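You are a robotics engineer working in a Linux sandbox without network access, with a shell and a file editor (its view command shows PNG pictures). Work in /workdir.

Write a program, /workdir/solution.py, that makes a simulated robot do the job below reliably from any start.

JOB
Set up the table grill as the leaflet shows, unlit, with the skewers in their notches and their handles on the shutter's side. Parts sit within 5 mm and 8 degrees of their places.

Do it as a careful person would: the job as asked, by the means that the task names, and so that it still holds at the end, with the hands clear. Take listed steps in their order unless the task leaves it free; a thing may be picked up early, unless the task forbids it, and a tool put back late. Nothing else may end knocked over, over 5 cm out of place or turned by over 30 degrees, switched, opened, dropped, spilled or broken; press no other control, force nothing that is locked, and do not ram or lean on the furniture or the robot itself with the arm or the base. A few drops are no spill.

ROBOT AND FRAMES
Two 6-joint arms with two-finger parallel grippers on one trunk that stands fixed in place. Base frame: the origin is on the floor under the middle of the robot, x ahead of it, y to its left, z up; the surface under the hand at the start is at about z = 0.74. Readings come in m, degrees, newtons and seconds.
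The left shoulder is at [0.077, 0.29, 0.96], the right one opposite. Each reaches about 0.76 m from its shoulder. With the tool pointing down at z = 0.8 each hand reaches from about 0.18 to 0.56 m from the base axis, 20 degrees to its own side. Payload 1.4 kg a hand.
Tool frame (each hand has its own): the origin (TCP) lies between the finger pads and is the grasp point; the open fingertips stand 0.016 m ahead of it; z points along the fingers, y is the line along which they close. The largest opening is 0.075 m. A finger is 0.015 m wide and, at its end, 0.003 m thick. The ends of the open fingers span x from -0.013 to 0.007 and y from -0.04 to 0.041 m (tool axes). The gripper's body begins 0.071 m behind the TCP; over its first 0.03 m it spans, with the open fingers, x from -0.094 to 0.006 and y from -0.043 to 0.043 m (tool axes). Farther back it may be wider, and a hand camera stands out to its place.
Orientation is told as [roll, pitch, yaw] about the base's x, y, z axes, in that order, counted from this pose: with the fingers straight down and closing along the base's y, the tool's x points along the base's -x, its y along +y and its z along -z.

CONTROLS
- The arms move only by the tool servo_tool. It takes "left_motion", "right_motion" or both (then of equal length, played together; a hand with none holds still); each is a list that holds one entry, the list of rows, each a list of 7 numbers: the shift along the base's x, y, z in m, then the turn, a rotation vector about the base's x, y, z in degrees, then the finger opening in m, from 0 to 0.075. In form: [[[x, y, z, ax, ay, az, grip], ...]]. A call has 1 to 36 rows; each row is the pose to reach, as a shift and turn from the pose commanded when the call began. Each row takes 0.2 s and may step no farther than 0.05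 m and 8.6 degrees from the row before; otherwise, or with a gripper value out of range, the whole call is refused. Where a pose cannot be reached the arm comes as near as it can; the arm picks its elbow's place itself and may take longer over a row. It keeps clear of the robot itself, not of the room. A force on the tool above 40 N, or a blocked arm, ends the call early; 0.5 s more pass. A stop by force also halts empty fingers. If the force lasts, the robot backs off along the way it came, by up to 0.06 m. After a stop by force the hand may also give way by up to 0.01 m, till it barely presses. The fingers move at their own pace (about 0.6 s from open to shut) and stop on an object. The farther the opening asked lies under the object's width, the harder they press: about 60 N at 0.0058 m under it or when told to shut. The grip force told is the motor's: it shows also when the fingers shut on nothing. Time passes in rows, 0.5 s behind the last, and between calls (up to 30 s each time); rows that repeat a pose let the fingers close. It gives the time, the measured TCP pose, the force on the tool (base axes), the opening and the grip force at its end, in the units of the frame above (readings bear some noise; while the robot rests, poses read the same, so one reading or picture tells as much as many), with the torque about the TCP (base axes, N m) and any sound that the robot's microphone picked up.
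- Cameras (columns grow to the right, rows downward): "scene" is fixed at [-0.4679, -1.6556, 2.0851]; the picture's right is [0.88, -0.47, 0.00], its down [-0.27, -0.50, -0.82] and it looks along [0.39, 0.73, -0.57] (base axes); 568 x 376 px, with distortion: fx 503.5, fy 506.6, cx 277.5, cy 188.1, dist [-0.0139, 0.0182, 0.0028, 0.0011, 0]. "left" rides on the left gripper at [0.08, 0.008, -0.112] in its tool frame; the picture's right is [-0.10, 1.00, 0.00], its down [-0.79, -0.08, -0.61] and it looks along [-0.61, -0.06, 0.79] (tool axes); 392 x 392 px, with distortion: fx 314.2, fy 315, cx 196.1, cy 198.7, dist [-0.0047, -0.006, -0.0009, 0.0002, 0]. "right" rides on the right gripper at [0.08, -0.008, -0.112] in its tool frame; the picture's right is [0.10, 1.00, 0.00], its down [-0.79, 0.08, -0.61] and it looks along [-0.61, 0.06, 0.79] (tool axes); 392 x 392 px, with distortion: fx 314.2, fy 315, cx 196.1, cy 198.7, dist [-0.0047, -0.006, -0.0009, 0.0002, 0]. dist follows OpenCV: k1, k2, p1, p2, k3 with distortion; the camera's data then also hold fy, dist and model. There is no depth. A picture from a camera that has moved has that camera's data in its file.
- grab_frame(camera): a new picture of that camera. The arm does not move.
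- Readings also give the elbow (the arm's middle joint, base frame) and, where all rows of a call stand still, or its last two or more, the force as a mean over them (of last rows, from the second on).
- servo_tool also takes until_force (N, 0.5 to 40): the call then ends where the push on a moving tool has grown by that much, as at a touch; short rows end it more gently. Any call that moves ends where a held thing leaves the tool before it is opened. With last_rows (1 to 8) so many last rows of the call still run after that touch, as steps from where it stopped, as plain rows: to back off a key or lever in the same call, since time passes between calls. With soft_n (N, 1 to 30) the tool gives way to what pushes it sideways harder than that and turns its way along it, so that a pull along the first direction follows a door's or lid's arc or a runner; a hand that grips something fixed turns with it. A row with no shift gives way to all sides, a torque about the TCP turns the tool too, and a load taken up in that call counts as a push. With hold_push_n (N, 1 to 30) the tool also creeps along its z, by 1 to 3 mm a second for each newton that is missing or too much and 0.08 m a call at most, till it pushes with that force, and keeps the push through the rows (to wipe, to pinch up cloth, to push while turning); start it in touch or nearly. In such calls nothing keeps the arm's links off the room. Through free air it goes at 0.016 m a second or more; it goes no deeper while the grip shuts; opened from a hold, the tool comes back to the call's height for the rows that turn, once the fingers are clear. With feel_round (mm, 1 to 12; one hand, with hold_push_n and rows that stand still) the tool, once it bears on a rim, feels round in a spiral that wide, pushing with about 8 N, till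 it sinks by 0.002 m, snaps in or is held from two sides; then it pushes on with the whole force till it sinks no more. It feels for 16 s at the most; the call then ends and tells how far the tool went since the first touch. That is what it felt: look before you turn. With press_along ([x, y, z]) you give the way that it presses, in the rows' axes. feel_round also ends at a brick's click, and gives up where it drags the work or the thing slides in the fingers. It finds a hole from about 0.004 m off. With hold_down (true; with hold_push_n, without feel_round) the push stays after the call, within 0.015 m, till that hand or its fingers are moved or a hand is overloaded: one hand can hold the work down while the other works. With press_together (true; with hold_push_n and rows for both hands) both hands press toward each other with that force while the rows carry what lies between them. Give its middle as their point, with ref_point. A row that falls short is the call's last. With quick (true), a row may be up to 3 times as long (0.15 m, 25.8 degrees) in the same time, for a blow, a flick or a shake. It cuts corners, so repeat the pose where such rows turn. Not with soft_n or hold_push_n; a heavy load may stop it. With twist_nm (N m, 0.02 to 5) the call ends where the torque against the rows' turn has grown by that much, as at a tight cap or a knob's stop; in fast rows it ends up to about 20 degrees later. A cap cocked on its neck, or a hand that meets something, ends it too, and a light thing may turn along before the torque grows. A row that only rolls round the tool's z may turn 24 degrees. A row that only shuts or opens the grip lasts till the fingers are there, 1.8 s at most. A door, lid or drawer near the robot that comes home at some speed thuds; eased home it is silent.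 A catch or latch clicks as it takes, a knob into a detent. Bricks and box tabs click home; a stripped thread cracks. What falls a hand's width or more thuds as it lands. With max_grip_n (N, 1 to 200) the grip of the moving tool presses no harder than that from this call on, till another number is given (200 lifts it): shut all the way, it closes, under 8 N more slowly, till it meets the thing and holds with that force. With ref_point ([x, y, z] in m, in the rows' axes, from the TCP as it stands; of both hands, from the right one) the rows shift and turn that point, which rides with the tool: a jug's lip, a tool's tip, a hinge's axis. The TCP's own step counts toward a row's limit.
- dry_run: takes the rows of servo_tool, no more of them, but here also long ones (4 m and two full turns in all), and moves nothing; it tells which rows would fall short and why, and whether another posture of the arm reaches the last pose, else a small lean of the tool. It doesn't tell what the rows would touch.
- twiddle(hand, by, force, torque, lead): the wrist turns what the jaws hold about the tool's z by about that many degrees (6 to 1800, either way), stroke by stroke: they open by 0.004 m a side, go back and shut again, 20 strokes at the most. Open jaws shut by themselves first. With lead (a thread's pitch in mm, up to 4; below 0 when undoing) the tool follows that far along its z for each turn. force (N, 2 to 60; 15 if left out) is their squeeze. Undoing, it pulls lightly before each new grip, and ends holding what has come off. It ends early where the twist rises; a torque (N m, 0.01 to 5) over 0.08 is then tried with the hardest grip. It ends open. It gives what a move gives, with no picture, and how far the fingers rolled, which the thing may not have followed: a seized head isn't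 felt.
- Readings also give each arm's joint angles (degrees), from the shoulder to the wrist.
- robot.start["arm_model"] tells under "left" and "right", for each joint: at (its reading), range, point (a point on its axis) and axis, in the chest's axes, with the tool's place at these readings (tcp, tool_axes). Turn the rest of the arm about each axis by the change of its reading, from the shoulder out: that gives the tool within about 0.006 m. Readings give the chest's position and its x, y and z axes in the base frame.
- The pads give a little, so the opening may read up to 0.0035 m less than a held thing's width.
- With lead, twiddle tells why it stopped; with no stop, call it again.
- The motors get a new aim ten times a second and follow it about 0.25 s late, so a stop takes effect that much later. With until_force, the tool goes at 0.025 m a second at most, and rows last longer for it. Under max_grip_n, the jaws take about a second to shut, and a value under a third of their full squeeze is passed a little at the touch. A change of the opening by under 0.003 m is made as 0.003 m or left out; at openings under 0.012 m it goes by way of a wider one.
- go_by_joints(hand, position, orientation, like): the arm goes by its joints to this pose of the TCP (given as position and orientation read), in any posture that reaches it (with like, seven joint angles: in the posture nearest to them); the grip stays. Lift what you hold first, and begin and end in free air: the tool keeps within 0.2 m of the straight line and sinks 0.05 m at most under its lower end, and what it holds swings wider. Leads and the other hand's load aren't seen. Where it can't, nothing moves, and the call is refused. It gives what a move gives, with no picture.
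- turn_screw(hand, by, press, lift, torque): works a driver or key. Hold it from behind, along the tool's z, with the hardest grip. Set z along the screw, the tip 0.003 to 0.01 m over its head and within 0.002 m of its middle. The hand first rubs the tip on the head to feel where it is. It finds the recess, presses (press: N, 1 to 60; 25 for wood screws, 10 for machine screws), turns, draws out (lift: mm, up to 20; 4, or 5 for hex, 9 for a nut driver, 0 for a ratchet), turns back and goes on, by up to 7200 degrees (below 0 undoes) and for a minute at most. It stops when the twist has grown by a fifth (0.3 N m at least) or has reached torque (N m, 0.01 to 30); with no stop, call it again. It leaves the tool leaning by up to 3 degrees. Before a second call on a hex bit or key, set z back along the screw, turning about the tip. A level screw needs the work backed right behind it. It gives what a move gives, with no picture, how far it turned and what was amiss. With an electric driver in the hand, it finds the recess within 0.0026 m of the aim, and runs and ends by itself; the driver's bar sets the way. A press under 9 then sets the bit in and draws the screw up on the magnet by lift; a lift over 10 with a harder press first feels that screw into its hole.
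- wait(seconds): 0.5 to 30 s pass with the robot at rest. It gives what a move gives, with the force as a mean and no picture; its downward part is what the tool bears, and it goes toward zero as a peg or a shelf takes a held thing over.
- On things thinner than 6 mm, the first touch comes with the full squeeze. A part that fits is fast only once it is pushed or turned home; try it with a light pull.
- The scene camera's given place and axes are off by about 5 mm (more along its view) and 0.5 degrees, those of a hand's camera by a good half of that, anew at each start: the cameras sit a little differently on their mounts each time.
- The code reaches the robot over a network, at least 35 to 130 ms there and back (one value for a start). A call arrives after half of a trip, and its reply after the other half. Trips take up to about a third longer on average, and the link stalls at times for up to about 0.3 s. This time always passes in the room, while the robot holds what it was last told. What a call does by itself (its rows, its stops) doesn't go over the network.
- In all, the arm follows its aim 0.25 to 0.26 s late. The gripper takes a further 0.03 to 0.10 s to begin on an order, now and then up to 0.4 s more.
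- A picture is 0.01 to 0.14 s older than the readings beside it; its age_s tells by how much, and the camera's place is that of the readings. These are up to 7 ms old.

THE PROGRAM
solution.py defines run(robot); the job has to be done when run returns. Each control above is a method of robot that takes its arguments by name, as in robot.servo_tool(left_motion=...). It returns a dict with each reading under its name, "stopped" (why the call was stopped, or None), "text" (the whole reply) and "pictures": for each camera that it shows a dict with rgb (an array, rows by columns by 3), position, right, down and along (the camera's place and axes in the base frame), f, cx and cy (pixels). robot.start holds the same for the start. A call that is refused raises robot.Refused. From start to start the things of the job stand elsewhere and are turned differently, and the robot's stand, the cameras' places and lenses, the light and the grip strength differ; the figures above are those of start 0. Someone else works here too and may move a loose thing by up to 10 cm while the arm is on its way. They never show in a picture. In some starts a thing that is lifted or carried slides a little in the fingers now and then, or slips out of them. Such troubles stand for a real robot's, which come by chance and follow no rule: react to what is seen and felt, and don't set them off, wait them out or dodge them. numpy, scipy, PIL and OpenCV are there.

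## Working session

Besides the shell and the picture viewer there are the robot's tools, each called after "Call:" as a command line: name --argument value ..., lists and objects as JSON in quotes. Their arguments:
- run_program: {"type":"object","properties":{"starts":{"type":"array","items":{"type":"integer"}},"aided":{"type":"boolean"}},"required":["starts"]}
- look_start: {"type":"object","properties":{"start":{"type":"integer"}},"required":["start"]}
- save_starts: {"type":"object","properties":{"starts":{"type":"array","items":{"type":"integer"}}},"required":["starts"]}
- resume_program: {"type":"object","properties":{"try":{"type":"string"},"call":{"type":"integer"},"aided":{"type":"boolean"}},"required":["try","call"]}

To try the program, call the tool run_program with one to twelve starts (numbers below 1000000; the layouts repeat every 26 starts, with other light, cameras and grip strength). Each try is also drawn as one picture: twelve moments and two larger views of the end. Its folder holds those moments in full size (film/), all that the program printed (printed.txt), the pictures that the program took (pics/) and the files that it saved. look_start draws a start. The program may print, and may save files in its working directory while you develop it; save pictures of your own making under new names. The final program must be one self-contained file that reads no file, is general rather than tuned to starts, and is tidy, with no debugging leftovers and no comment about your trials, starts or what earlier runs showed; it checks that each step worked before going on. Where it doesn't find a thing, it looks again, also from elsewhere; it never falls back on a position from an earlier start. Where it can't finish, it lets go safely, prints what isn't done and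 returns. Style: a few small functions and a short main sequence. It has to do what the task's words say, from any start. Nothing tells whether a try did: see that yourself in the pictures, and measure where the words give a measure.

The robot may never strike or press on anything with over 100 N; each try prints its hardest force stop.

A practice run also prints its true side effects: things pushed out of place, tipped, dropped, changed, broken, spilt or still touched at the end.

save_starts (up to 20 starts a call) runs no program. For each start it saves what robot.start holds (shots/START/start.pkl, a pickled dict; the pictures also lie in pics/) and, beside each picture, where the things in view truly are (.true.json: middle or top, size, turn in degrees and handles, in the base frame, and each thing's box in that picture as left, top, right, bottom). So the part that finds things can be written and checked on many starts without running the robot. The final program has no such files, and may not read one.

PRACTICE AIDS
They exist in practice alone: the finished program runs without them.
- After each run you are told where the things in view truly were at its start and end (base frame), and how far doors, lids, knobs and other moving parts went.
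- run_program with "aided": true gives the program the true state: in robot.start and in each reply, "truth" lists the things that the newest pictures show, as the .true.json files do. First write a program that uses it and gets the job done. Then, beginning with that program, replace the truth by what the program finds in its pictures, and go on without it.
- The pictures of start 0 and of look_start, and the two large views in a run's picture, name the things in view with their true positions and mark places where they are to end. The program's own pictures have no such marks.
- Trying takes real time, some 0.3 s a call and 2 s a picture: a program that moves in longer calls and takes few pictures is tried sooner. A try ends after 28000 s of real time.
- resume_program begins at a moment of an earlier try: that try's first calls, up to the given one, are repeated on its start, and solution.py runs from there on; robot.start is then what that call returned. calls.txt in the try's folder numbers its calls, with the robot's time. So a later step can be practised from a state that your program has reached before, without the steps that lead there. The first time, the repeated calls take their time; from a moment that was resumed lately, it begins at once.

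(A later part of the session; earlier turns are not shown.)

```bash
cd /workdir; cat src/e_find.py src/f_bench.py src/g_grip.py
```

```text
# ---------------------------------------------------------------- finding things

CELL = 3 * MM
WORK_PLACE = (-0.48, 0.42, -0.28, 0.32)  # x from, x to, y from, y to, seen from the grill
SKEWERS = ('chicken', 'leek')
# What each kind looks like from above: its height, and patches (colour, weight, x from, x to, y from, y to).


def patch(colour, length, width):
    """A rectangle of one colour with none of that colour round it."""
    x, y = length / 2, width / 2
    sides = (-x, x, y + 4, y + 12), (-x, x, -y - 12, -y - 4), (x + 4, x + 12, -y, y), (-x - 12, -x - 4, -y, y)
    return [(colour, 1, -x, x, -y, y)] + [(colour, weight, *side) for weight, side in zip((-.3, -.3, -.2, -.2), sides)]


HANDLE = [(AMBER, 0.2, -98, -72, -4, 4), (AMBER, -0.1, -98, -72, 9, 17), (AMBER, -0.1, -98, -72, -17, -9)]
PATTERNS = {
    'leaflet': (4, [(PALE, 1, -210, 210, 3, 15), (PALE, -0.8, -210, 210, -15, -3), (PALE, -0.2, 216, 250, 3, 15),
                    (PALE, -0.2, -250, -216, 3, 15)]),
    'platter': (5, patch(PALE, 188, 258)),
    'pan': (6, patch(PALE, 196, 72) + [(DARK, 0.15, -15, 15, -8, 8)]),
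    'grate': (4, patch(DARK, 108, 95)),
    'rail': (23, patch(PALE, 258, 8)),
    'charcoal': (12, patch(DARK, 82, 24)),
    'chicken': (13, patch(RED, 72, 26) + HANDLE),
    'leek': (13, patch(GREEN, 70, 28) + HANDLE),
    'holder': (14, patch(AMBER, 70, 32) + [(RED, 0.8, -35, 35, -16, 16)]),
}


def from_above(shots, frame, extent, height, screens, images):
    """The shots' images blended on a level plane in the frame, and where any of them shows it."""
    x, y = np.meshgrid(np.arange(*extent[:2], CELL), np.arange(*extent[2:], CELL), indexing='ij')
    points = apply(frame, np.stack([x, y, np.full(x.shape, height)], -1))
    total, weights = 0, 0
    for shot in shots:
        eye = shot.eye
        local = apply(inv(eye), points)
        pixels, distance = project(shot.picture, local), norm(local, axis=-1)
        seen = lookup(shot.free, pixels) & (local[..., Z] > 0)
        for boxes, pose in screens:
            seen[seen] = ~hidden(apply(inv(pose), points[seen]), (inv(pose) @ eye)[:3, 3], boxes)
        weight = seen * ((eye[Z, 3] - points[..., Z]) / distance) ** 8 / distance ** 2
        total, weights = total + weight * lookup(images(shot), pixels), weights + weight
    return np.float32(total / (weights + 1e-9)), weights > 0


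def matches(maps, patches, frame, extent, angles, count):
    """The best places of a pattern in the maps, each as a score and a pose."""
    reach = int(np.hypot(*np.abs([p[2:] for p in patches]).reshape(-1, 2, 2).max((0, 2))) * MM / CELL) + 1
    u, v = np.mgrid[-reach:reach + 1, -reach:reach + 1] * CELL / MM
    scores = np.zeros((len(angles),) + maps.shape[1:], np.float32)
    for score, angle in zip(scores, angles):
        x, y, kernels = u * np.cos(angle) + v * np.sin(angle), v * np.cos(angle) - u * np.sin(angle), {}
        for colour, weight, x0, x1, y0, y1 in patches:
            inside = (np.minimum(np.minimum(x - x0, x1 - x), np.minimum(y - y0, y1 - y)) * MM / CELL + 0.5).clip(0, 1)
            kernels[colour] = kernels.get(colour, 0) + weight * inside / inside.sum()
        for colour, kernel in kernels.items():
            score += cv2.filter2D(maps[colour], -1, np.float32(kernel), borderType=cv2.BORDER_CONSTANT)
    best, which = scores.max(0), scores.argmax(0)
    peaks = np.argwhere(best == maximum_filter(best, 7))
    return [(best[i, j], frame @ shift(extent[0] + i * CELL, extent[2] + j * CELL) @ turn(Z, angles[which[i, j]]))
            for i, j in peaks[np.argsort(-best[tuple(peaks.T)])[:count]]]


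def grill_guesses(shot):
    """Places where bright strips look like the grill's rim."""
    frame, extent = shift(z=TABLE), (0.1, 0.8, -0.45, 0.75)
    light, seen = from_above([shot], frame, extent, 0.1, [], lambda shot: np.log(shot.tones.sum(-1) + 3))
    fine, coarse = (cv2.GaussianBlur(light, (0, 0), s) / (cv2.GaussianBlur(np.float32(seen), (0, 0), s) + 1e-6) for s in (1.3, 5))
    ridges = ((fine - coarse) / 0.06).clip(-1, 1) * seen
    rim = [(0, 0.35, -130, 130, 50, 66), (0, 0.35, -130, 130, -66, -50), (0, 0.15, 114, 130, -38, 38),
           (0, 0.15, -130, -114, -38, 38)]
    return matches(ridges[None], rim, frame, extent, np.arange(-180, 0, 4) * DEG, 4)


def detect(shots, grill, wanted, screens):
    """The likeliest poses of the wanted things (a list of kinds) on the table, each with its kind and score."""
    found = []
    for kind in filter(wanted.count, PATTERNS):
        height, patches = PATTERNS[kind]
        maps, seen = from_above(shots, grill.pose, WORK_PLACE, height * MM, screens, lambda shot: shot.colours)
        angles = np.zeros(1) if kind == 'leaflet' else np.arange(0, 360 if kind in SKEWERS else 180, 3) * DEG
        for score, pose in matches(maps, patches, grill.pose, WORK_PLACE, angles, 30):
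            points = apply(pose, SHAPES[kind].skin * (0.8, 0.5, 1))
            taken = [(k, p) for k, p, _ in found if k != 'platter' or kind not in SKEWERS]
            if score > 0.3 and [k for k, *_ in found].count(kind) < wanted.count(kind) and not any(
                    covers(*other, points) > 0.15 for other in taken):
                found.append((kind, pose, score))
    return found


def covers(kind, pose, points):
    """The share of the points that lie over a thing; a leaflet's picture reaches far behind it."""
    bounds = SHAPES[kind].bounds[:2] + (((-0.05, 0.05), (0, 0.4)) if kind == 'leaflet' else 0)
    local = apply(inv(pose), points)[:, :2]
    return np.mean(((local > bounds[:, 0]) & (local < bounds[:, 1])).all(1))


# ---------------------------------------------------------------- the robot at its work place

PARKED = np.array([0, -25, 95, 84, 0, 0]) * DEG
KIT = ['leaflet', 'platter', 'holder', 'pan'] + 2 * ['grate', 'rail', 'leek'] + 3 * ['chicken'] + 4 * ['charcoal']
LYING = six((5, 5, 0.3), (0.3, 0.3, 5))  # the doubt about a thing on the table whose place is known roughly


class Bench:
    """Both arms and all the things that they have found."""

    def __init__(self, robot):
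        self.arms = [Arm(robot, side) for side in ('left', 'right')]
        self.grill, self.things = None, []
        for arm in self.arms:
            arm.find_fingertips(arm.lens)

    def obstacles(self, arm, without=None):
        fixed = [(SHAPES['trunk'], np.eye(4)), (SHAPES['shoulders'], np.eye(4))]
        fixed += [(SHAPES['hand'], other.pose_for(BELIEF.values, PARKED)) for other in self.arms if other is not arm]
        if not self.grill:
            return fixed + [(SHAPES['unknown'], np.eye(4))]
        fixed += [(SHAPES[kind], self.grill.pose) for kind in ('grill', 'beyond', 'unsurveyed')[:2 if self.things else 3]]
        return fixed + [(thing.shape, thing.pose) for thing in self.things if thing not in (without, arm.held)]

    def screens(self):
        """What hides the table from the cameras."""
        return [(SHAPES['trunk'].boxes, np.eye(4)), (self.grill.shape.bounds[None], self.grill.pose)]

    def go(self, arm, joints):
        """Takes an arm to these joint angles, once the other one is out of the way."""
        for other in self.arms:
            if other is not arm and norm(other.joints - PARKED) > 0.1:
                other.play(route(other, PARKED, self.obstacles(other)))
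        arm.play(route(arm, joints, self.obstacles(arm)), 0.7 if arm.held else 1.0)

    def best_look(self, arm, tools, worth):
        """A shot from that one of the tool's poses which is worth most; None if none is worth anything."""
        joints = arm.joints_for(tools[arm.slack(tools) > 3 * DEG][:350])
        joints = joints[arm_room(arm, joints, self.obstacles(arm)) > 0.022]
        if len(joints):
            ranks = worth(arm.pose_for(BELIEF.values, joints)) * np.exp(-0.06 * norm(joints - arm.joints, axis=1))
            if ranks.max() > 0:
                self.go(arm, joints[ranks.argmax()])
                return arm.look()

    def look_at(self, arm, thing, distances=(0.15, 0.33), near=None, unlike=()):
        """A telling shot of a thing: from close to the tool's pose near, if given, and from other sides than unlike."""
        if near is None:
            tools = viewpoints(thing.middle + RNG.normal(size=(50, 3)) * (0.02, 0.02, 0), *distances)
        else:
            moves = RNG.uniform((-1, -1, 0, -1, -1, -1), 1, (350, 6)) * six((90, 90, 100), 20) * RNG.uniform(size=(350, 1))
            tools = shift(*near[:3, 3]) @ twist(moves) @ shift(*-near[:3, 3]) @ near
        screens = [(SHAPES['trunk'].boxes, np.eye(4))] + [(other.shape.cores, other.pose) for other in [self.grill]
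                                                          if other is not thing]

        def worth(tools):
            away = 0 if near is None else norm(untwist(inv(near) @ tools) / six(200, 60), axis=1)
            eyes = (tools @ inv(arm.pose) @ arm.camera.pose)[:, :3, 3]
            apart = np.prod([np.minimum(norm(eyes - shot.eye[:3, 3], axis=1), 0.13) for shot in unlike], 0)
            return precision(arm, tools, thing, screens) * np.exp(-away) * apart
        shot = self.best_look(arm, tools, worth)
        if not shot:
            raise Trouble('no way to look at the %s' % thing.kind)
        return shot

    def locate(self, shot, thing, least=0.5, leeways=()):
        return shot.locate(thing, [self.grill] + self.things, least, leeways) >= least

    def check_grill(self, shot):
        """Refines the grill's place and the arm's calibration; tells whether the shot agrees with them."""
        count = shot.sees(self.grill, self.things)
        return count < 60 or self.locate(shot, self.grill, 0.6, [LYING] * (count > 200)) or count < 200

    def find_grill(self):
        self.grill, grill = None, self.grill or Thing('grill', np.eye(4), LYING)
        for attempt in range(12):
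            arm = self.arms[attempt % 3 == 1]
            spot = np.array([(0.5, 0.1, 0.82), (0.5, -0.05, 0.82), (0.42, 0.35, 0.82)][attempt % 3])
            area = spot + RNG.normal(size=(60, 3)) * (0.06, 0.1, 0)
            shot = self.best_look(arm, viewpoints(spot + RNG.normal(size=(50, 3)) * 0.03, 0.27, 0.42), lambda tools: np.sqrt(
                in_sight(arm, tools, area, [])).mean(1) * (abs(tools[:, Y, 3]) < 0.34))
            if shot and self.recognise_grill(shot, grill):
                return
        raise Trouble('the grill was not found')

    def recognise_grill(self, shot, grill):
        """Whether the shot shows the grill and closer looks bear it out."""
        guesses = [shot.guess(grill.shape, pose, six((20, 20, 12), (3, 3, 5))) for _, pose in grill_guesses(shot)]
        share, pose = max(guesses, key=lambda guess: guess[0])
        before = BELIEF.values.copy(), BELIEF.spread.copy()
        grill.put(shift(*pose[:2, 3], TABLE) @ turn(Z, np.arctan2(pose[Y, X], pose[X, X])), six((50, 50, 0.1), (0.1, 0.1, 20)))
        if share >= 0.7 and shot.sees(grill) > 600 and shot.locate(grill, least=0.7, start=pose) >= 0.7:
            self.grill = grill
            if all(self.locate(self.look_at(shot.arm, grill, (0.22, 0.4)), grill, 0.68) for _ in range(2)):
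                return True
        self.grill, (BELIEF.values, BELIEF.spread) = None, before
        return False

    def survey(self, wanted):
        """Looks over the whole work place until the wanted kinds of things are found there."""
        x, y = combinations(np.arange(-0.46, 0.41, 0.025), np.arange(-0.26, 0.29, 0.025))
        spots = np.c_[x, y, np.full(len(x), 0.01)]
        spots = spots[(box_distance(spots, self.grill.shape.bounds[None])[:, 0] > 0.015) & ((y < 0.21) | (x < -0.25))]
        spots, shots = apply(self.grill.pose, spots), []
        for enough in (0.55, 0.75, 0.9):
            seen = np.zeros(len(spots))
            for arm in sorted(self.arms, key=lambda arm: -norm(arm.joints - PARKED)):
                self.sweep(arm, spots, seen, enough, shots)
            found = detect(shots, self.grill, wanted, self.screens())
            if len(found) == len(wanted):
                break
        return found, shots

    def sweep(self, arm, spots, seen, enough, shots):
        """Takes shots until the arm's side of the spots has been seen well enough."""
        mine = norm(spots - arm.foot.base[:3, 3], axis=1) < norm(spots - arm.foot.base[:3, 3] * (1, -1, 1), axis=1) + 0.04

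        def gain(tools):
            return (in_sight(arm, tools, spots[mine], self.screens()).clip(0, enough) - seen[mine]).clip(0).sum(1) - 1.5
        if not any(shot.arm is arm for shot in shots) and mine.sum() > 20:
            shots.append(self.look_at(arm, self.grill, (0.22, 0.45)))
            self.check_grill(shots[-1])
        for _ in range(10):
            open_spots = spots[mine & (seen < enough)]
            shot = len(open_spots) and self.best_look(arm, viewpoints(open_spots, 0.24, 0.44), gain)
            if not shot:
                return
            self.check_grill(shot)
            np.maximum(seen, in_sight(arm, arm.pose[None], spots, self.screens())[0], out=seen)
            shots.append(shot)

    def find_things(self):
        """Finds all that lies on the table, afresh."""
        kept = [thing for thing in self.things if thing.carrier or thing.kind == 'leaflet']
        wanted = list((Counter(KIT) - Counter(thing.kind for thing in kept)).elements())
        found, shots = self.survey(wanted)
        self.things = kept
        for kind, pose, _ in found:
            if kind in SKEWERS and any(covers(*other[:2], pose[None, :3, 3]) for other in found if other[0] == 'platter'):
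                pose = shift(z=4 * MM) @ pose
            self.things.append(Thing(kind, pose @ turn(X, -30 * DEG * (kind == 'leaflet')), LYING))
        if not any(thing.kind == 'shutter' for thing in kept):
            self.things += [Thing('shutter', thing.pose @ shift(z=4 * MM), LYING) for thing in self.things
                            if thing.kind == 'holder']
        for thing in self.things:
            if thing not in kept and thing.kind != 'leaflet':
                self.locate(max(shots, key=lambda shot: shot.sees(thing, [self.grill]) / norm(
                    shot.eye[:3, 3] - thing.middle) ** 0.5), thing, 0.55)


# ---------------------------------------------------------------- choosing a grip

PAD = np.array([0.5, 0, 11]) * MM  # the spot on the fingers that is set on the part
# For each kind its grips: places along the part, height, turn of the jaws, width between them, and a cost.
GRIPS = {
    'shutter': [((0,), 41, 0, 6, 0)],
    'pan': [((0,), 15, 0, 5.4, 0), ((0,), 15, 90, 36, 0.5)],
    'grate': [((0,), 16, 0, 7.2, 0), ((0,), 16, 90, 31, 0.5)],
    'charcoal': [((0,), 11, 0, 25, 0), ((-14, 14), 11, 0, 25, 1)],
    'rail': [((0,), 16, 0, 9, 0.3), ((-22, 22), 18, 0, 9, 0)],
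    'chicken': [((0,), 11.5, 0, 27, 0), ((-23.5, 23.5), 11.5, 0, 27, 0.7)],
}
GRIPS['leek'] = GRIPS['chicken']
BACK = 0.06  # how far before the grip the hand stops to look


@lru_cache(maxsize=None)
def grips(kind):
    """Each grip's spot on the part, the tool's pose at that spot, the part's width there and the grip's cost."""
    rows = [(x * MM, z * MM, (yaw + flip) * DEG, tilt * DEG, width * MM, cost + (tilt / 40) ** 2 * (1 + (tilt < 0)))
            for xs, z, yaw, width, cost in GRIPS[kind] for x in xs for flip in (0, 180) for tilt in range(-40, 56, 5)]
    x, z, yaw, tilt, widths, costs = np.array(rows).T
    return shift(x, 0, z) @ turn(Z, yaw), turn(Y, -tilt) @ DOWN @ shift(*-PAD), widths, costs


@lru_cache(maxsize=None)
def releases(kind):
    """Poses in which a part may be let go, seen from its place, and their costs."""
    if kind == 'shutter':
        lean, depth = np.array([(6, 14), (9, 12), (12, 9), (15, 7), (18, 5)]).T
        poses = shift(0, 4.7 * MM, (28.4 - depth) * MM) @ turn(X, lean * DEG) @ shift(y=-3 * MM)
        return poses, (lean / 12) ** 2
    if kind == 'rail':
        lean, depth = combinations(np.arange(-12, 25, 4), (7, 10))
        depth = np.minimum(depth, 70 / (abs(lean) + 1)) * MM
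        poses = shift(z=13.4 * MM - depth / 2) @ turn(X, lean * DEG) @ shift(z=-depth / 2)
        return poses, (lean / 8) ** 2 + 0.7 * (depth < 8 * MM)
    leans, ease = (np.arange(-32, 33, 4), 16) if kind in ('charcoal', *SKEWERS) else (np.arange(-12, 13, 4), 5)
    lean, drop = combinations(leans, (1, 4, 8, 13, 20))
    shape = SHAPES[kind]
    poses = shift(z=shape.middle[Z]) @ turn(X, lean * DEG) @ shift(z=-shape.middle[Z])
    sunk = 0 if kind in SKEWERS else -apply(poses, shape.skin)[..., Z].min(1)
    return shift(z=drop * MM + sunk) @ poses, (lean / ease) ** 2 + (drop / 6) ** 2


class Stop:
    """The ways to have the hand at one end of a carry: rows are grips, columns their variants.

    Their clearance is worked out only as they come into question.
    """

    def __init__(self, arm, part, pose, tools, costs, approaches, openings, obstacles, wanted):
        self.arm, self.part, self.pose, self.tools, self.obstacles, self.wanted = arm, part, pose, tools, obstacles, wanted
        self.openings = np.broadcast_to(openings, costs.shape)
        self.approaches = np.broadcast_to(approaches, costs.shape + (3,))
        slack = arm.slack(tools) / DEG
        self.costs = np.where(slack > 0, costs + (1 - slack / 8).clip(0) ** 2, np.inf)
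        self.checked, self.least = np.isinf(self.costs), self.costs.min(1)

    def best(self, grip):
        """The tool's pose, the way that it comes from and its opening, in the grip's cheapest variant."""
        variant = grip, self.costs[grip].argmin()
        return self.tools[variant], self.approaches[variant], self.openings[variant]

    def check(self, grip):
        """Whether the grip's cheapest variant has been checked; if not, a few more are."""
        order = np.argsort(self.costs[grip])
        if self.checked[grip, order[0]]:
            return True
        batch = grip, order[~self.checked[grip, order]][:32]
        room = hand_room(self.tools[batch], self.openings[batch], self.obstacles)
        good = np.flatnonzero(room > self.wanted - 5 * MM)
        offsets = np.linspace(0.15, 1, 6)[:, None, None] ** 2 * self.approaches[batch][good]
        ways = shift(*np.moveaxis(offsets, -1, 0)) @ self.tools[batch][good]
        on_way = hand_room(ways.reshape(-1, 4, 4), np.tile(self.openings[batch][good], 6), self.obstacles).reshape(6, -1)
        room[good] = np.minimum(room[good], np.where(self.arm.slack(ways) > 0, on_way, -1).min(0))
        lack = (self.wanted - room).clip(0) / (5 * MM)
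        self.costs[batch] += np.where(lack < 1, 3 * lack ** 2, np.inf)
        self.checked[batch], self.least[grip] = True, self.costs[grip].min()
        return False


def pick_stop(bench, arm, part, pose):
    """Ways to take a part that lies at the pose. The jaws may come askew or leaning: they right it as they shut."""
    spots, holds, widths, costs = grips(part.kind)
    lean, skew, spare = combinations(np.arange(-32, 33, 8), np.arange(-30, 31, 10), (9, 16))
    rise = shift(z=abs(np.sin(lean * DEG)) * widths[:, None] / 4)
    tools = pose @ spots[:, None] @ rise @ turn(Z, skew * DEG) @ turn(X, lean * DEG) @ holds[:, None]
    openings = (widths[:, None] / np.cos(skew * DEG) + (spare + 0.4 * abs(skew)) * MM).clip(0, OPEN).round(3)
    obstacles = bench.obstacles(arm, part) + [(part.shape, pose)]
    return Stop(arm, part, pose, tools, costs[:, None] + (lean / 12) ** 2 + (skew / 12) ** 2 + 0.3 * (spare < 16),
                -BACK * tools[..., :3, Z], openings, obstacles, 5.5 * MM)


def place_stop(bench, arm, parts, place, holds, widths):
    """Ways to bring one of the parts, held in these ways, to a place."""
    part = parts[0]
    poses, costs = releases(part.kind)
    if part.kind not in SKEWERS:
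        poses, costs = np.vstack([poses, poses @ turn(Z, np.pi)]), np.r_[costs, costs]
    poses, spare = place @ np.vstack([poses, poses]), np.repeat((4, 10), len(poses)) * MM
    costs = np.r_[costs + 0.4, costs]
    tools, rises = poses @ holds[:, None], np.maximum(TABLE + 0.115 - poses[:, Z, 3], 0.03)[:, None]
    ups = poses[:, :3, Z] if part.kind == 'shutter' else np.eye(3)[Z] + 0.5 * (poses[:, :3, Z] - np.eye(3)[Z]) * (
        part.kind == 'charcoal')
    return Stop(arm, part, place, tools, np.tile(costs, (len(holds), 1)), ups * rises,
                widths[:, None] + spare, bench.obstacles(arm, part), 4 * MM)


def cheapest(plans, limit=np.inf):
    """The cheapest plan's cost, its first carry and the grip for that. A plan is a list of carries, a carry of stops."""
    while True:
        totals = [[sum(stop.least for stop in carry) for carry in plan] for plan in plans]
        costs = [sum(map(np.min, total)) + 4 * (len(total) - 1) for total in totals]
        if min(costs) > limit:
            return np.inf, None, None
        if min(costs) > 25:
            raise Trouble('no way to handle the %s' % plans[0][0][0].part.kind)
        best = np.argmin(costs)
        if all([stop.check(total.argmin()) for carry, total in zip(plans[best], totals[best]) for stop in carry]):
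            return costs[best], plans[best][0], totals[best][0].argmin()
```

```bash
cd /workdir; cat src/h_hand.py x_dbg.py x_main.py
```

```text
# ---------------------------------------------------------------- taking and placing

# The leaflet's steps: each part's kind and its place, seen from the grill.
STEPS = ([('shutter', shift(0, -70.2 * MM, 16.6 * MM)), ('pan', shift(0, 0, 20.5 * MM))]
         + [('grate', shift(x * MM, 0, 46 * MM)) for x in (-57.5, 57.5)]
         + [('charcoal', shift(x * MM, y * MM, 51.3 * MM)) for y in (23.5, -23.5) for x in (-56, 56)]
         + [('rail', shift(0, y * MM, 86.6 * MM)) for y in (43, -43)]
         + [(kind, shift(x * MM, 0, 95.6 * MM) @ turn(Z, 90 * DEG)) for kind, x in zip(3 * SKEWERS, range(-88, 89, 44))])
# How a part is fed into its guides, one corner first: the height of their mouth and how deep the corner dips; then,
# along x and y, the part's slant, how far it first keeps off the low side, and how far it is then pressed towards it.
GUIDES = {
    'shutter': (45, 4, (8, 0), (3, 0), (3.5, 0)),
    'pan': (46, 6, (3, 8), (4, 4), (6, 6)),
    'grate': (100, 6, (0, 7), (0, 4), (0, 5)),
    'rail': (100, 4, (0, 14), (0, 3.5), (0, 3.5)),
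}
# How closely each kind comes to rest at its place.
RESTING = {
    'shutter': six((0.9, 0.8, 0.3), (1.5, 0.3, 0.8)),
    'pan': six((1.5, 1.5, 0.3), (0.3, 0.3, 0.7)),
    'grate': six((1.5, 1, 0.3), (0.3, 0.3, 1)),
    'charcoal': six((2, 2, 0.7), (3, 1.5, 3)),
    'rail': six((2, 0.5, 0.3), (2, 0.2, 0.3)),
    'chicken': six((2, 1, 0.6), (5, 0.5, 0.7)),
}
RESTING['leek'] = RESTING['chicken']
ASTRAY = six(4, 4), six(10, 10)  # how far a part may lie from where it was put
SQUEEZE = {'chicken': 10, 'leek': 10, 'charcoal': 30}  # newtons; the other parts bear the full grip


def free_spots(bench, part):
    """Places on the table, in easy reach, where a part may be set down for a new grip."""
    x, y, yaw = RNG.uniform((0.27, -0.4, -np.pi), (0.56, 0.55, np.pi), (400, 3)).T
    spots = shift(x, y, TABLE) @ turn(Z, yaw)
    lifted = apply(shift(z=0.03) @ spots, part.shape.skin)
    around = [(shape, shift(z=0.03) @ pose) for shape, pose in bench.obstacles(bench.arms[0], part)]
    on_table = apply(inv(bench.grill.pose), lifted)[..., Y].min(1) > WORK_PLACE[2] + 0.03
    return spots[on_table & (clearance(lifted, 0.0, around) > 0.02)][:12]


def plan_carry(bench, parts, place):
    """The first carry of the best way to get one of the parts to the place, and the grip for it."""
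    spots, holds, widths, _ = grips(parts[0].kind)
    ends = {arm: place_stop(bench, arm, parts, place, spots @ holds, widths) for arm in bench.arms}
    picks = [pick_stop(bench, arm, part, part.pose) for part in parts for arm in bench.arms]
    plans = [[(pick, ends[pick.arm])] for pick in picks]
    if cheapest(plans, 7)[0] > 7 and parts[0].kind != 'shutter':
        _, (easiest,), _ = cheapest([[(pick,)] for pick in picks])
        for spot in free_spots(bench, easiest.part):
            firsts = [(pick, place_stop(bench, pick.arm, [pick.part], spot, spots @ holds, widths))
                      for pick in picks if pick.part is easiest.part]
            seconds = [(pick_stop(bench, arm, easiest.part, spot), ends[arm]) for arm in bench.arms]
            plans += itertools.product(firsts, seconds)
    return cheapest(plans)[1:]


def lifted(tool, pose):
    """The tool's pose once it has lifted a part at this pose clear of the table or of the grill."""
    return shift(z=0.04 if pose[Z, 3] < TABLE + 0.01 else max(TABLE + 0.115 - pose[Z, 3], 0.04)) @ tool


def take(bench, pick, grip):
    """Grips a part and lifts it."""
    arm, part = pick.arm, pick.part
    tool, _, opening = pick.best(grip)
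    spot, hold, width, _ = (table[grip] for table in grips(part.kind))
    grasp = inv(pick.pose) @ tool
    arm.set_grip(opening)
    bench.go(arm, arm.joints_for(part.pose @ grasp @ shift(z=-BACK)))
    for back, doubt in ((0.025, LYING / 2), (0.008, LYING / 5)):
        BELIEF.widen(part.slots, doubt)
        found = bench.locate(arm.look(), part, 0.5, [3 * LYING])
        if not found or norm((part.pose - pick.pose)[:3, 3]) > 0.015:
            raise Trouble('the %s is not where it was' % part.kind)
        if arm.move(part.pose @ grasp @ shift(z=-back)) > 8 * MM:
            raise Trouble('something is in the way to the %s' % part.kind)
    if arm.move(part.pose @ grasp) > 5 * MM:
        raise Trouble('the fingers did not get round the %s' % part.kind)
    miss, up = untwist(inv(part.pose @ grasp) @ arm.pose), lifted(arm.pose, part.pose)
    arm.set_grip(0, max_grip_n=SQUEEZE.get(part.kind, 200))
    if not width - 4.5 * MM < arm.width < width + 6 * MM:
        raise Trouble('the %s was not gripped well' % part.kind)
    arm.held, pose = part, inv(spot @ hold @ twist(miss * (1, 0, 1, 0, 1, 0)))
    part.put(pose, sliding(pose, 0.8, 0.7) + (six(0.3, 0.5) if part.kind in GUIDES else six(0.7, 2)), arm)
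    arm.move(up)


def sliding(pose, millimetres, degrees):
    """The doubt about a part that has this pose in the hand and may slide and swivel between the pads."""
    across = np.abs(pose[Y, :3]).round()
    return six((1 - across) * millimetres, across * degrees)


def look_with_load(bench, shot):
    """Finds how the held part lies between the pads, and where the grill is."""
    part = shot.arm.held
    bench.locate(shot, part, 0.5, [sliding(part.base, 3, 3), sliding(part.base, 8, 9)])
    if not bench.check_grill(shot):
        raise Trouble('the grill is not where it was')


def entry(part, release, sides, share):
    """The poses that feed a part into its guides, low towards the sides and with a share of its full slant."""
    mouth, dip, slant, off, press = (np.array(measure) * MM for measure in GUIDES[part.kind])
    up = np.r_[np.where(slant, share * sides * np.tan(slant / MM * DEG), release[:2, Z]), 1]
    slanted = release @ twist(np.r_[0, 0, 0, np.cross((0, 0, 1), up @ release[:3, :3])])
    slanted = shift(-0.1 * release[X, 3], 0, mouth - dip - apply(slanted, part.shape.foot)[:, Z].min()) @ slanted
    level = shift(-0.1 * release[X, 3], 0, max(mouth - dip - 2 * MM - apply(release, part.shape.foot)[:, Z].max(), 0)) @ release
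    off, press = -share * sides * off, share * sides * press
    return np.array([shift(*off, dip + 5 * MM) @ slanted, shift(*off) @ slanted, shift(*press) @ slanted, shift(*press) @ level])


def way_in(bench, arm, release):
    """The poses of the held part, seen from the grill, from just over its place to within its guides, if it has any."""
    part = arm.held
    if part.kind not in GUIDES or norm(release[:2, 3]) > 0.08:
        return [shift(z=5 * MM) @ release]

    def cost(choice):
        tools = bench.grill.pose @ entry(part, release, *choice) @ inv(part.pose) @ arm.pose
        room, slack = hand_room(tools, arm.width, bench.obstacles(arm)).min(), arm.slack(tools).min()
        return max(4 - room / MM, 0) ** 2 + max(2 - slack / DEG, 0) ** 2 - 12 * choice[1] + RNG.uniform()
    choices = itertools.product(np.array([(1, 1), (1, -1), (-1, 1), (-1, -1)]), (1, 0.6, 0.2))
    choice = min(choices, key=cost)
    log('  entry', choice)
    return entry(part, release, *choice)


def lower(bench, arm, release, rise):
    """Takes the held part down to a pose seen from the grill; tells whether it got there."""
    def aim(pose):
        return bench.grill.pose @ pose @ inv(arm.held.pose) @ arm.pose

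    def miss(pose):
        return apply(inv(bench.grill.pose) @ arm.held.pose, arm.held.shape.foot) - apply(pose, arm.held.shape.foot)
    (first, *inside), way = way_in(bench, arm, release), rise @ bench.grill.pose[:3, :3] / rise[Z]
    bench.go(arm, arm.joints_for(aim(shift(*way * max(release[Z, 3] + rise[Z] - first[Z, 3], 0.025)) @ first)))
    arm.move(aim(shift(*way * 0.018) @ first))
    look_with_load(bench, arm.look())
    for height in (7 * MM, 0):
        if arm.move(aim(shift(*way * height) @ first)) > 8 * MM:
            return False
    if inside:
        arm.move(*map(aim, inside), pace=0.08, touch=True)
        log('  inside', miss(inside[-1]).mean(0) * 1000, 'top %.1f' % (miss(inside[-1])[:, Z].max() * 1000))
        if miss(inside[-1])[:, Z].mean() > 6 * MM:
            return False
    for pose in shift(z=np.arange(0, (inside or [first])[-1][Z, 3] - release[Z, 3] + 1e-6, 0.018)[::-1]) @ release:
        arm.move(aim(pose), pace=0.25, touch=True)
        if miss(pose)[:, Z].mean() > 6 * MM:
            return False
    look_with_load(bench, arm.look())
    log('  bottom', arm.held.kind, miss(release).mean(0) * 1000, 'top %.1f' % (miss(release)[:, Z].max() * 1000))
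    return miss(release)[:, Z].max() < 6 * MM and norm(miss(release).mean(0)[:2]) < (5 if inside else 2.5) * MM


def put(bench, arm, place):
    """Brings the held part to a place and lets it go."""
    part, place = arm.held, inv(bench.grill.pose) @ place

    def plan():
        hold, width = inv(part.pose) @ arm.pose, arm.width + 1.5 * MM
        _, (stop,), _ = cheapest([[(place_stop(bench, arm, [part], bench.grill.pose @ place, hold[None], np.array([width])),)]])
        return stop.best(0)
    for _ in range(4):
        tool, rise, _ = plan()
        look_with_load(bench, bench.look_at(arm, bench.grill, near=shift(*rise) @ tool))
        tool, rise, opening = plan()
        release = inv(bench.grill.pose) @ tool @ inv(arm.pose) @ part.pose
        log('  release', s6(inv(place) @ release), 'opening %.0f' % (opening * 1000))
        if lower(bench, arm, release, rise):
            return let_go(bench, arm, place @ turn(Z, np.pi * (release[X, :2] @ place[X, :2] < 0)), opening, rise)
        arm.move(shift(*rise * min((TABLE + 0.125 - part.pose[Z, 3]) / rise[Z], 1)) @ arm.pose)
    raise Trouble('the %s does not go into its place' % part.kind)


def let_go(bench, arm, place, opening, rise):
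    part, arm.held = arm.held, None
    if place[Z, 3] > 5 * MM:
        part.put(place, RESTING[part.kind], bench.grill)
    else:
        part.put(bench.grill.pose @ place, LYING)
    arm.set_grip(opening)
    arm.move(shift(*rise) @ arm.pose)
    arm.set_grip(OPEN if hand_room(arm.pose[None], OPEN, bench.obstacles(arm))[0] > 5 * MM else opening)


def inspect(bench, arm, part):
    """Finds where a part that was let go has come to rest, from more sides if that is not its place."""
    shots, sightings = [], 0
    while len(shots) < 4 and sightings < (1 if not part.carrier or seated(part) else 3):
        shots.append(bench.look_at(arm, part, unlike=shots))
        bench.check_grill(shots[-1])
        sightings += bench.locate(shots[-1], part, 0.5, ASTRAY)
    if not sightings:
        bench.things.remove(part)
        raise Trouble('the %s is not where it was put' % part.kind)


def seated(part, places=STEPS):
    """Whether a part sits at one of the places that are meant for its kind."""
    if not isinstance(part.carrier, Thing):
        return False
    poses = inv([place for kind, place in places if kind == part.kind]) @ inv(part.carrier.pose) @ part.pose
    along = poses[:, X, X] if part.kind in SKEWERS else abs(poses[:, X, X])
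    askew, tilt = (4, 5) if part.kind in GUIDES else (6, 30)
    off = norm(apply(poses, part.shape.middle[None])[:, 0] - part.shape.middle, axis=1)
    return np.any((off < 3.8 * MM) & (along > np.cos(askew * DEG)) & (poses[:, Z, Z] > np.cos(tilt * DEG)))


def pending(bench):
    return [(kind, place) for kind, place in STEPS
            if not any(seated(part, [(kind, place)]) for part in bench.things if part.kind == kind)]


def advance(bench, kind, place):
    """Carries one part to the place, or to where it can be gripped better."""
    parts = [part for part in bench.things if part.kind == kind and not seated(part)]
    if not parts:
        raise Trouble('no %s was found' % kind)
    (pick, end), grip = plan_carry(bench, [part for part in parts if part.carrier] or parts, bench.grill.pose @ place)
    take(bench, pick, grip)
    put(bench, pick.arm, end.pose)
    inspect(bench, pick.arm, pick.part)
    log('PLACED', kind, s6(inv(end.pose) @ pick.part.pose), seated(pick.part))


def recover(bench):
    """Empties the hands and takes them clear."""
    for arm in bench.arms:
        if arm.held:
            arm.note(arm.robot.wait(seconds=1.5))
            if arm.width < 2.5 * MM:
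                bench.things.remove(arm.held)
                arm.held = None
        if arm.grip == 0 and not arm.held:
            arm.set_grip(arm.width + 8 * MM)
        if arm.pose[Z, 3] < TABLE + 0.13:
            arm.move(lifted(arm.pose, arm.held.pose) if arm.held else arm.pose @ shift(z=-0.04))
        if arm.held:
            put(bench, arm, free_spots(bench, arm.held)[0])
        bench.go(arm, PARKED)
        arm.set_grip(OPEN)
# ---- debugging harness (not part of the final program)
import pickle,time,os,traceback,sys
from PIL import Image,ImageDraw
np.set_printoptions(precision=1,suppress=True,linewidth=200)
KIND={'ash pan':'pan','fire grate':'grate','charcoal stick':'charcoal','vent shutter':'shutter','skewer rail':'rail','chicken skewer':'chicken','leek skewer':'leek','clay table grill':'grill','shutter holder':'holder','skewer platter':'platter'}
class D: n=0;truth=[];bench=None;t0=time.time();c0=time.process_time();f=None;last=None;rec=[]
def log(*a):
    D.f=D.f or open('log.txt','w');print('[%d]'%D.n,*a,file=D.f,flush=True)
class Spy:
    def __init__(s,r):s.r=r;s.start=r.start;s.Refused=r.Refused
    def __getattr__(s,k):
        def f(**a):
            r=getattr(s.r,k)(**a);D.n+=1;D.last=r
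            if k=='servo_tool':D.rec.append((a,{q:v for q,v in r.items() if q not in('pictures','truth','text')}))
            if k=='grab_frame':D.truth=r.get('truth',[])
            if r.get('stopped'):log('STOPPED',r['stopped'])
            t=r.get('text','')
            for l in t.split('\n'):
                if any(w in l for w in('sound','thud','click','heard','leaves','left the')):log('TEXT',l[:200])
            return r
        return f
def s6(T):v=untwist(T)/six(1,1);return '(%.1f %.1f %.1f|%.1f %.1f %.1f)'%tuple(v)
def overlay(shot,thing,share):
    if not hasattr(shot,'im'):shot.im=Image.fromarray(shot.picture['rgb']).resize((784,784),Image.BICUBIC);shot.n=D.n
    back=inv(shot.eye);b=D.bench
    others=[o for o in ([b.grill]+b.things if b and b.grill else []) if o is not thing]
    px=shot.visible(thing.shape,back@thing.pose,[(o.shape,back@o.pose) for o in others])[1]
    d=ImageDraw.Draw(shot.im)
    for u,v in px*2+0.5:d.rectangle((u-.5,v-.5,u+.5,v+.5),fill=(0,255,0) if thing.kind!='grill' else (255,0,255))
    os.makedirs('ov',exist_ok=True);shot.im.save('ov/%03d.jpg'%shot.n,quality=88)
    return len(px)
_fit=View.fit
def fit(*a):
    r=_fit(*a);D.shares.append(r[2]);return r
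View.fit=fit;D.shares=[]
_locate=Shot.locate
def locate(shot,thing,others=(),least=0.5,*a,**k):
    before=inv(shot.eye)@thing.pose;D.shares=[]
    share=_locate(shot,thing,others,least,*a,**k)
    if least<=1 and thing.kind!='hand':
        n=overlay(shot,thing,share);after=inv(shot.eye)@thing.pose
        def err(th):
            tr=[np.array(t['centre']) for t in D.truth if KIND.get(t['name'])==th.kind]
            m=th.middle if th.kind!='grill' else apply(th.pose,np.array([[0,-5.4*MM,50*MM]]))[0]
            return min((m-t for t in tr),key=norm)*1000 if tr else None
        e=err(thing)
        if thing.kind=='grill' and e is not None:D.ge=e
        elif e is not None and thing.carrier:e=e-D.ge
        log('  loc',shot.arm.side[0],thing.kind,'/'.join('%.2f'%s+'*'*int(s==share and len(D.shares)>1) for s in D.shares),n,'moved',s6(inv(before)@after),'vs truth','' if e is None else e)
    return share
Shot.locate=locate;D.ge=np.zeros(3)
def traced(owner,name,after=None):
    f=getattr(owner,name) if owner else globals()[name]
    def g(*a,**k):
        t=time.process_time()
        try:r=f(*a,**k)
        except Trouble as e:
            if not getattr(e,'told',0):log('TROUBLE in',name,':',e);e.told=1
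            raise
        if after:after(r,time.process_time()-t,*a,**k)
        return r
    if owner:setattr(owner,name,g)
    else:globals()[name]=g
traced(Arm,'move',lambda r,t,arm,*a,**k:log('  move miss(base)',(arm.pose-a[-1])[:3,3]*1000,'rot',untwist(inv(a[-1])@arm.pose)[3:]/DEG,'F',arm.force))
traced(Arm,'set_grip',lambda r,t,arm,w,**k:log('  grip %.1f -> %.1f'%(w*1000,arm.width*1000)))
traced(Bench,'go',lambda r,t,b,arm,j:log('  go',arm.side[0],j/DEG,'miss',(arm.joints-j)/DEG,'%.1fs'%t))
traced(None,'cheapest',lambda r,t,*a,**k:log('  cheapest %.1f %.1fs'%(r[0],t)))
traced(Bench,'find_things',lambda r,t,b:log('things',Counter(t.kind for t in b.things),'%.0fs'%t))
_init=Bench.__init__
def init(b,robot):D.bench=b;_init(b,robot)
Bench.__init__=init
def checkpoint(extra=None):
    b=D.bench;rs=[a.robot for a in b.arms]
    for a in b.arms:a.robot=None
    ids={id(o):i for i,o in enumerate(b.arms+[b.grill]+b.things)}
    def fr(f):return (f.slots,f.base,ids.get(id(f.carrier)))
    st=dict(n=D.n,v=BELIEF.values,s=BELIEF.spread,rng=RNG.bit_generator.state,extra=extra,things=[(t.kind,fr(t)) for t in [b.grill]+b.things],
        arms=[dict(camera=fr(a.camera),held=ids.get(id(a.held)),**{k:getattr(a,k) for k in('joints','grip','width','reading','lens')}) for a in b.arms])
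    os.makedirs('ck',exist_ok=True);pickle.dump(st,open('ck/%d.pkl'%D.n,'wb'))
    for a,r in zip(b.arms,rs):a.robot=r
    log('CHECKPOINT',extra,'cpu %.0f wall %.0f'%(time.process_time()-D.c0,time.time()-D.t0))
def restore(st,robot):
    b=Bench.__new__(Bench);D.bench=b;D.n=st['n']
    if robot is not None:robot.start=dict(robot.start,pictures={s:a['lens'] for s,a in zip(('left','right'),st['arms'])})
    b.arms=[Arm(robot,s) for s in('left','right')]
    T=[Thing(k,np.eye(4),LYING) for k,_ in st['things']];b.grill,b.things=T[0],T[1:];objs=b.arms+T
    def fr(f,v):f.slots,f.base,f.carrier=v[0],v[1],None if v[2] is None else objs[v[2]]
    for t,(_,v) in zip(T,st['things']):fr(t,v)
    for a,s in zip(b.arms,st['arms']):
        fr(a.camera,s['camera']);a.held=None if s['held'] is None else objs[s['held']]
        for k in('joints','grip','width','reading','lens'):setattr(a,k,s[k])
    BELIEF.values,BELIEF.spread=st['v'],st['s'];RNG.bit_generator.state=st['rng']
    return b
def run(robot):
    robot=Spy(robot)
    bench=Bench(robot);carries=0
    try:
        for k in range(5):
            try:
                if k:recover(bench)
                if not bench.grill:bench.find_grill()
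                bench.find_things()
                while pending(bench) and carries<24:
                    checkpoint(len(pending(bench)));carries+=1
                    advance(bench,*pending(bench)[0])
                break
            except Trouble as e:
                log('FAILED',e);print(D.n,str(e)[:70])
        for a in bench.arms:bench.go(a,PARKED)
        print('left',[k for k,_ in pending(bench)],'carries',carries)
    except Exception:
        traceback.print_exc(file=sys.stdout)
    pickle.dump(D.rec,open('rec.pkl','wb'))
```

```bash
cd /workdir; cat cs.py u1.py replay.py rp.py lg.py ov.py; ls cases | head -20; ls runs
```

```text
import sys,pickle,glob,json,time
import numpy as np
from PIL import Image
exec(open('/workdir/core.py').read())
np.set_printoptions(precision=1,suppress=True,linewidth=200)
def cases(pat='*'):return [c for f in sorted(glob.glob('/workdir/cases/%s.pkl'%pat)) for c in pickle.load(open(f,'rb'))]
def view(c):
    j=json.load(open(c['file']));j['rgb']=np.array(Image.open(c['file'][:-4]+'png').convert('RGB'))
    return View(j,np.unpackbits(c['free']).reshape(392,392)>0)
def blk(c):return [(SHAPES[k],p) for k,p in c['blockers']]
def mid(c,p):return apply(p,SHAPES[c['kind']].middle[None])[0]
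def err(c,p):return (mid(c,p)-c['true'])@c['after'][:3,:3]*1000   # in the part's own axes
# picks: fits from perturbed starts
from cs import *
from collections import defaultdict
R=defaultdict(list);t0=time.time();n=0
for c in cases()[int(sys.argv[1])::2]:
    if c['stage']!='take' or c['carrier']!='NoneType':continue
    v=view(c);S=SHAPES[c['kind']];out=[]
    for k in range(4):
        p=c['after']@twist(RNG.normal(size=6)*six((5,5,1),(.3,.3,4)));sp=c['spread']+np.diag(LYING**2)
        m,l,s=fit([Sight(v,S,p,blk(c))],sp);out.append((s,(mid(c,p@twist(m))-mid(c,c['after']))@c['after'][:3,:3]*1000));n+=1
    best=max(out,key=lambda o:o[0]);R[c['kind']]+=[(s,norm((e-best[1])[:2])) for s,e in out]
    if norm(best[1][:2])>2:print(c['start'],c['n'],c['kind'],'%.2f'%best[0],best[1])
for k,r in R.items():r=np.array(r);print(k,len(r),'share %.2f min %.2f'%(r[:,0].mean(),r[:,0].min()),'outliers',(r[:,1]>2).sum(),'median %.1f'%np.median(r[:,1]))
print('%.2f s/fit'%((time.time()-t0)/n))
# replays a run offline and saves every locate() call as a test case
import sys,os,pickle,glob,json,re
import numpy as np
from PIL import Image
sys.path.insert(0,'/workdir')
from cam import start
RUN=glob.glob('/workdir/runs/%03d_start%s'%(int(sys.argv[1]),sys.argv[2]))[0]
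ST=start(int(sys.argv[2]))
os.makedirs('/tmp/rp%s'%sys.argv[2],exist_ok=True);os.chdir('/tmp/rp%s'%sys.argv[2])
exec(open(RUN+'/solution.py').read())
overlay=lambda *a:0
checkpoint=lambda *a:0
class Replay:
    class Refused(Exception):pass
    def __init__(s):
        s.start=ST;s.rec=pickle.load(open(RUN+'/rec.pkl','rb'));s.pics=sorted(glob.glob(RUN+'/pics/*_[lr]*.json'))[2:]
        s.calls=[l.split()[-1] for l in open(RUN+'/calls.txt') if re.match(r'\s*\d+\D',l)];s.n=0
    def step(s,name):
        if s.n>=len(s.calls) or s.calls[s.n]!=name:raise SystemExit
        s.n+=1
    def servo_tool(s,**k):
        s.step('servo_tool');a,s.last=s.rec.pop(0);return s.last
    def wait(s,**k):s.step('wait');return s.last
    def grab_frame(s,camera):
        s.step('grab_frame');s.f=s.pics.pop(0);j=json.load(open(s.f));j['rgb']=np.array(Image.open(s.f[:-4]+'png').convert('RGB'));j['file']=s.f
        return dict(s.last,pictures={camera:j})
CASES=[];_loc=Shot.locate
LOG={}
for l in open(RUN+'/log.txt'):
    m=re.match(r'\[(\d+)\]\s+loc \w (\w+) .*vs truth \[(.*)\]',l)
    if m:LOG[int(m[1]),m[2]]=np.array(m[3].split(),float)*MM
def loc(shot,thing,others=(),least=.5,leeways=(),**k):
    stage=[f.name for f in traceback.extract_stack() if f.name in('take','look_with_load','inspect','find_things','find_grill')]
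    pose,_,spread=BELIEF.expect(lambda v:inv(shot.eye_for(v))@thing.pose_for(v),six(.3,.1));back=inv(shot.eye)
    c=dict(n=D.n,start=sys.argv[2],kind=thing.kind,stage=stage[-1] if stage else '',file=shot.picture.get('file'),free=np.packbits(shot.free),pose=pose,spread=spread,
       blockers=[(o.kind,back@o.pose) for o in others if o is not thing],eye=shot.eye,base=thing.base,carrier=type(thing.carrier).__name__,grill=D.bench.grill and back@D.bench.grill.pose,tool=back@shot.arm.pose)
    r=_loc(shot,thing,others,least,leeways,**k)
    c['after']=inv(shot.eye)@thing.pose;c['T']=LOG.get((D.n,thing.kind))
    if c['T'] is not None:c['true']=apply(inv(shot.eye),(thing.middle-c['T'])[None])[0]
    if c['file']:CASES.append(c)
    return r
Shot.locate=loc
try:run(Replay())
except SystemExit:print('diverged at',D.n)
os.makedirs('/workdir/cases',exist_ok=True);pickle.dump(CASES,open('/workdir/cases/%s_%s.pkl'%(sys.argv[1],sys.argv[2]),'wb'));print(sys.argv[2],len(CASES),D.n)
# helpers to look at a run's recorded shots offline
import pickle,json,glob,sys,re,os
exec(open('/workdir/core.py').read())
_cwd=os.getcwd();os.makedirs('/tmp/fake',exist_ok=True);os.chdir('/tmp/fake')
exec(open('/workdir/x_dbg.py').read())
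from cam import start
class Dummy:
    def __init__(s):os.chdir('/workdir');s.start=start(0);os.chdir('/tmp/fake')
def calls(run):
    """call number -> (name, last servo reply, picture file)"""
    rec=pickle.load(open(run+'/rec.pkl','rb'));pics=sorted(glob.glob(run+'/pics/*_[lr]*.json'))[2:];k=p=0;out={};last=None
    for l in open(run+'/calls.txt'):
        m=re.match(r'\s*(\d+)\D',l)
        if not m:continue
        f=None
        if 'servo_tool' in l:last=rec[k][1];k+=1
        elif 'grab_frame' in l:f=pics[p];p+=1
        out[int(m[1])]=(last,f)
    return out
def picture(f):
    j=json.load(open(f));j['rgb']=np.array(Image.open(f[:-4]+'png').convert('RGB'));return j
def bench_at(run,n):
    BELIEF.__init__();return restore(pickle.load(open(run+'/ck/%d.pkl'%n,'rb')),Dummy())
import sys,glob,re
run=glob.glob('/workdir/runs/%03d_start%s'%(int(sys.argv[1]),sys.argv[2]))[0]
for l in open(run+'/log.txt'):
    m=re.match(r'\[(\d+)\]',l)
    if m and any(int(a.split('-')[0])<=int(m[1])<=int(a.split('-')[-1]) for a in sys.argv[3:]) and 'TEXT stopped' not in l:
        l=re.sub(r' +',' ',l.rstrip());l=re.sub(r' rot \[.*?\]','',l).replace('vs truth','T').replace('miss(base) ','').replace('[ ','[')
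        print(l[:150])
import sys,glob,os
from sheet import sheet
run=glob.glob('/workdir/runs/%03d_start%s'%(int(sys.argv[1]),sys.argv[2]))[0]
scale=float(os.environ.get('S',0.55));fs=[];lb=[]
for a in sys.argv[3:]:
    raw=a.endswith('r');a=a.rstrip('r');lo,hi=(a.split('-')*2)[:2]
    for n in range(int(lo),int(hi)+1):
        f=glob.glob('%s/ov/%03d.jpg'%(run,n)) if not raw else []
        f=f if not raw else glob.glob('%s/pics/%03d_[lr]*.png'%(run,n))
        if f:fs.append(f[0]);lb.append(n)
from PIL import Image
s=int(784*scale)
sheet([Image.open(f).resize((s,s),Image.LANCZOS) for f in fs],min(len(fs),max(1,1600//s)),'/workdir/view/a.png',lb)
16_0.pkl
16_12.pkl
16_14.pkl
16_2.pkl
16_3.pkl
16_4.pkl
16_6.pkl
16_7.pkl
002_start1
004_start1
005_start19
006_start19
007_start19
007_start3
008_start0
008_start14
009_start14
009_start16
010_start1
010_start11
010_start12
010_start13
010_start16
010_start2
010_start22
010_start23
010_start3
010_start4
010_start5
010_start8
011_start22
011_start8
012_start0
012_start2
013_start0
013_start4
014_start4
015_start0
015_start1
015_start14
015_start2
015_start3
015_start4
015_start6
015_start7
016_start0
016_start12
016_start14
016_start2
016_start3
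016_start4
016_start6
016_start7
```

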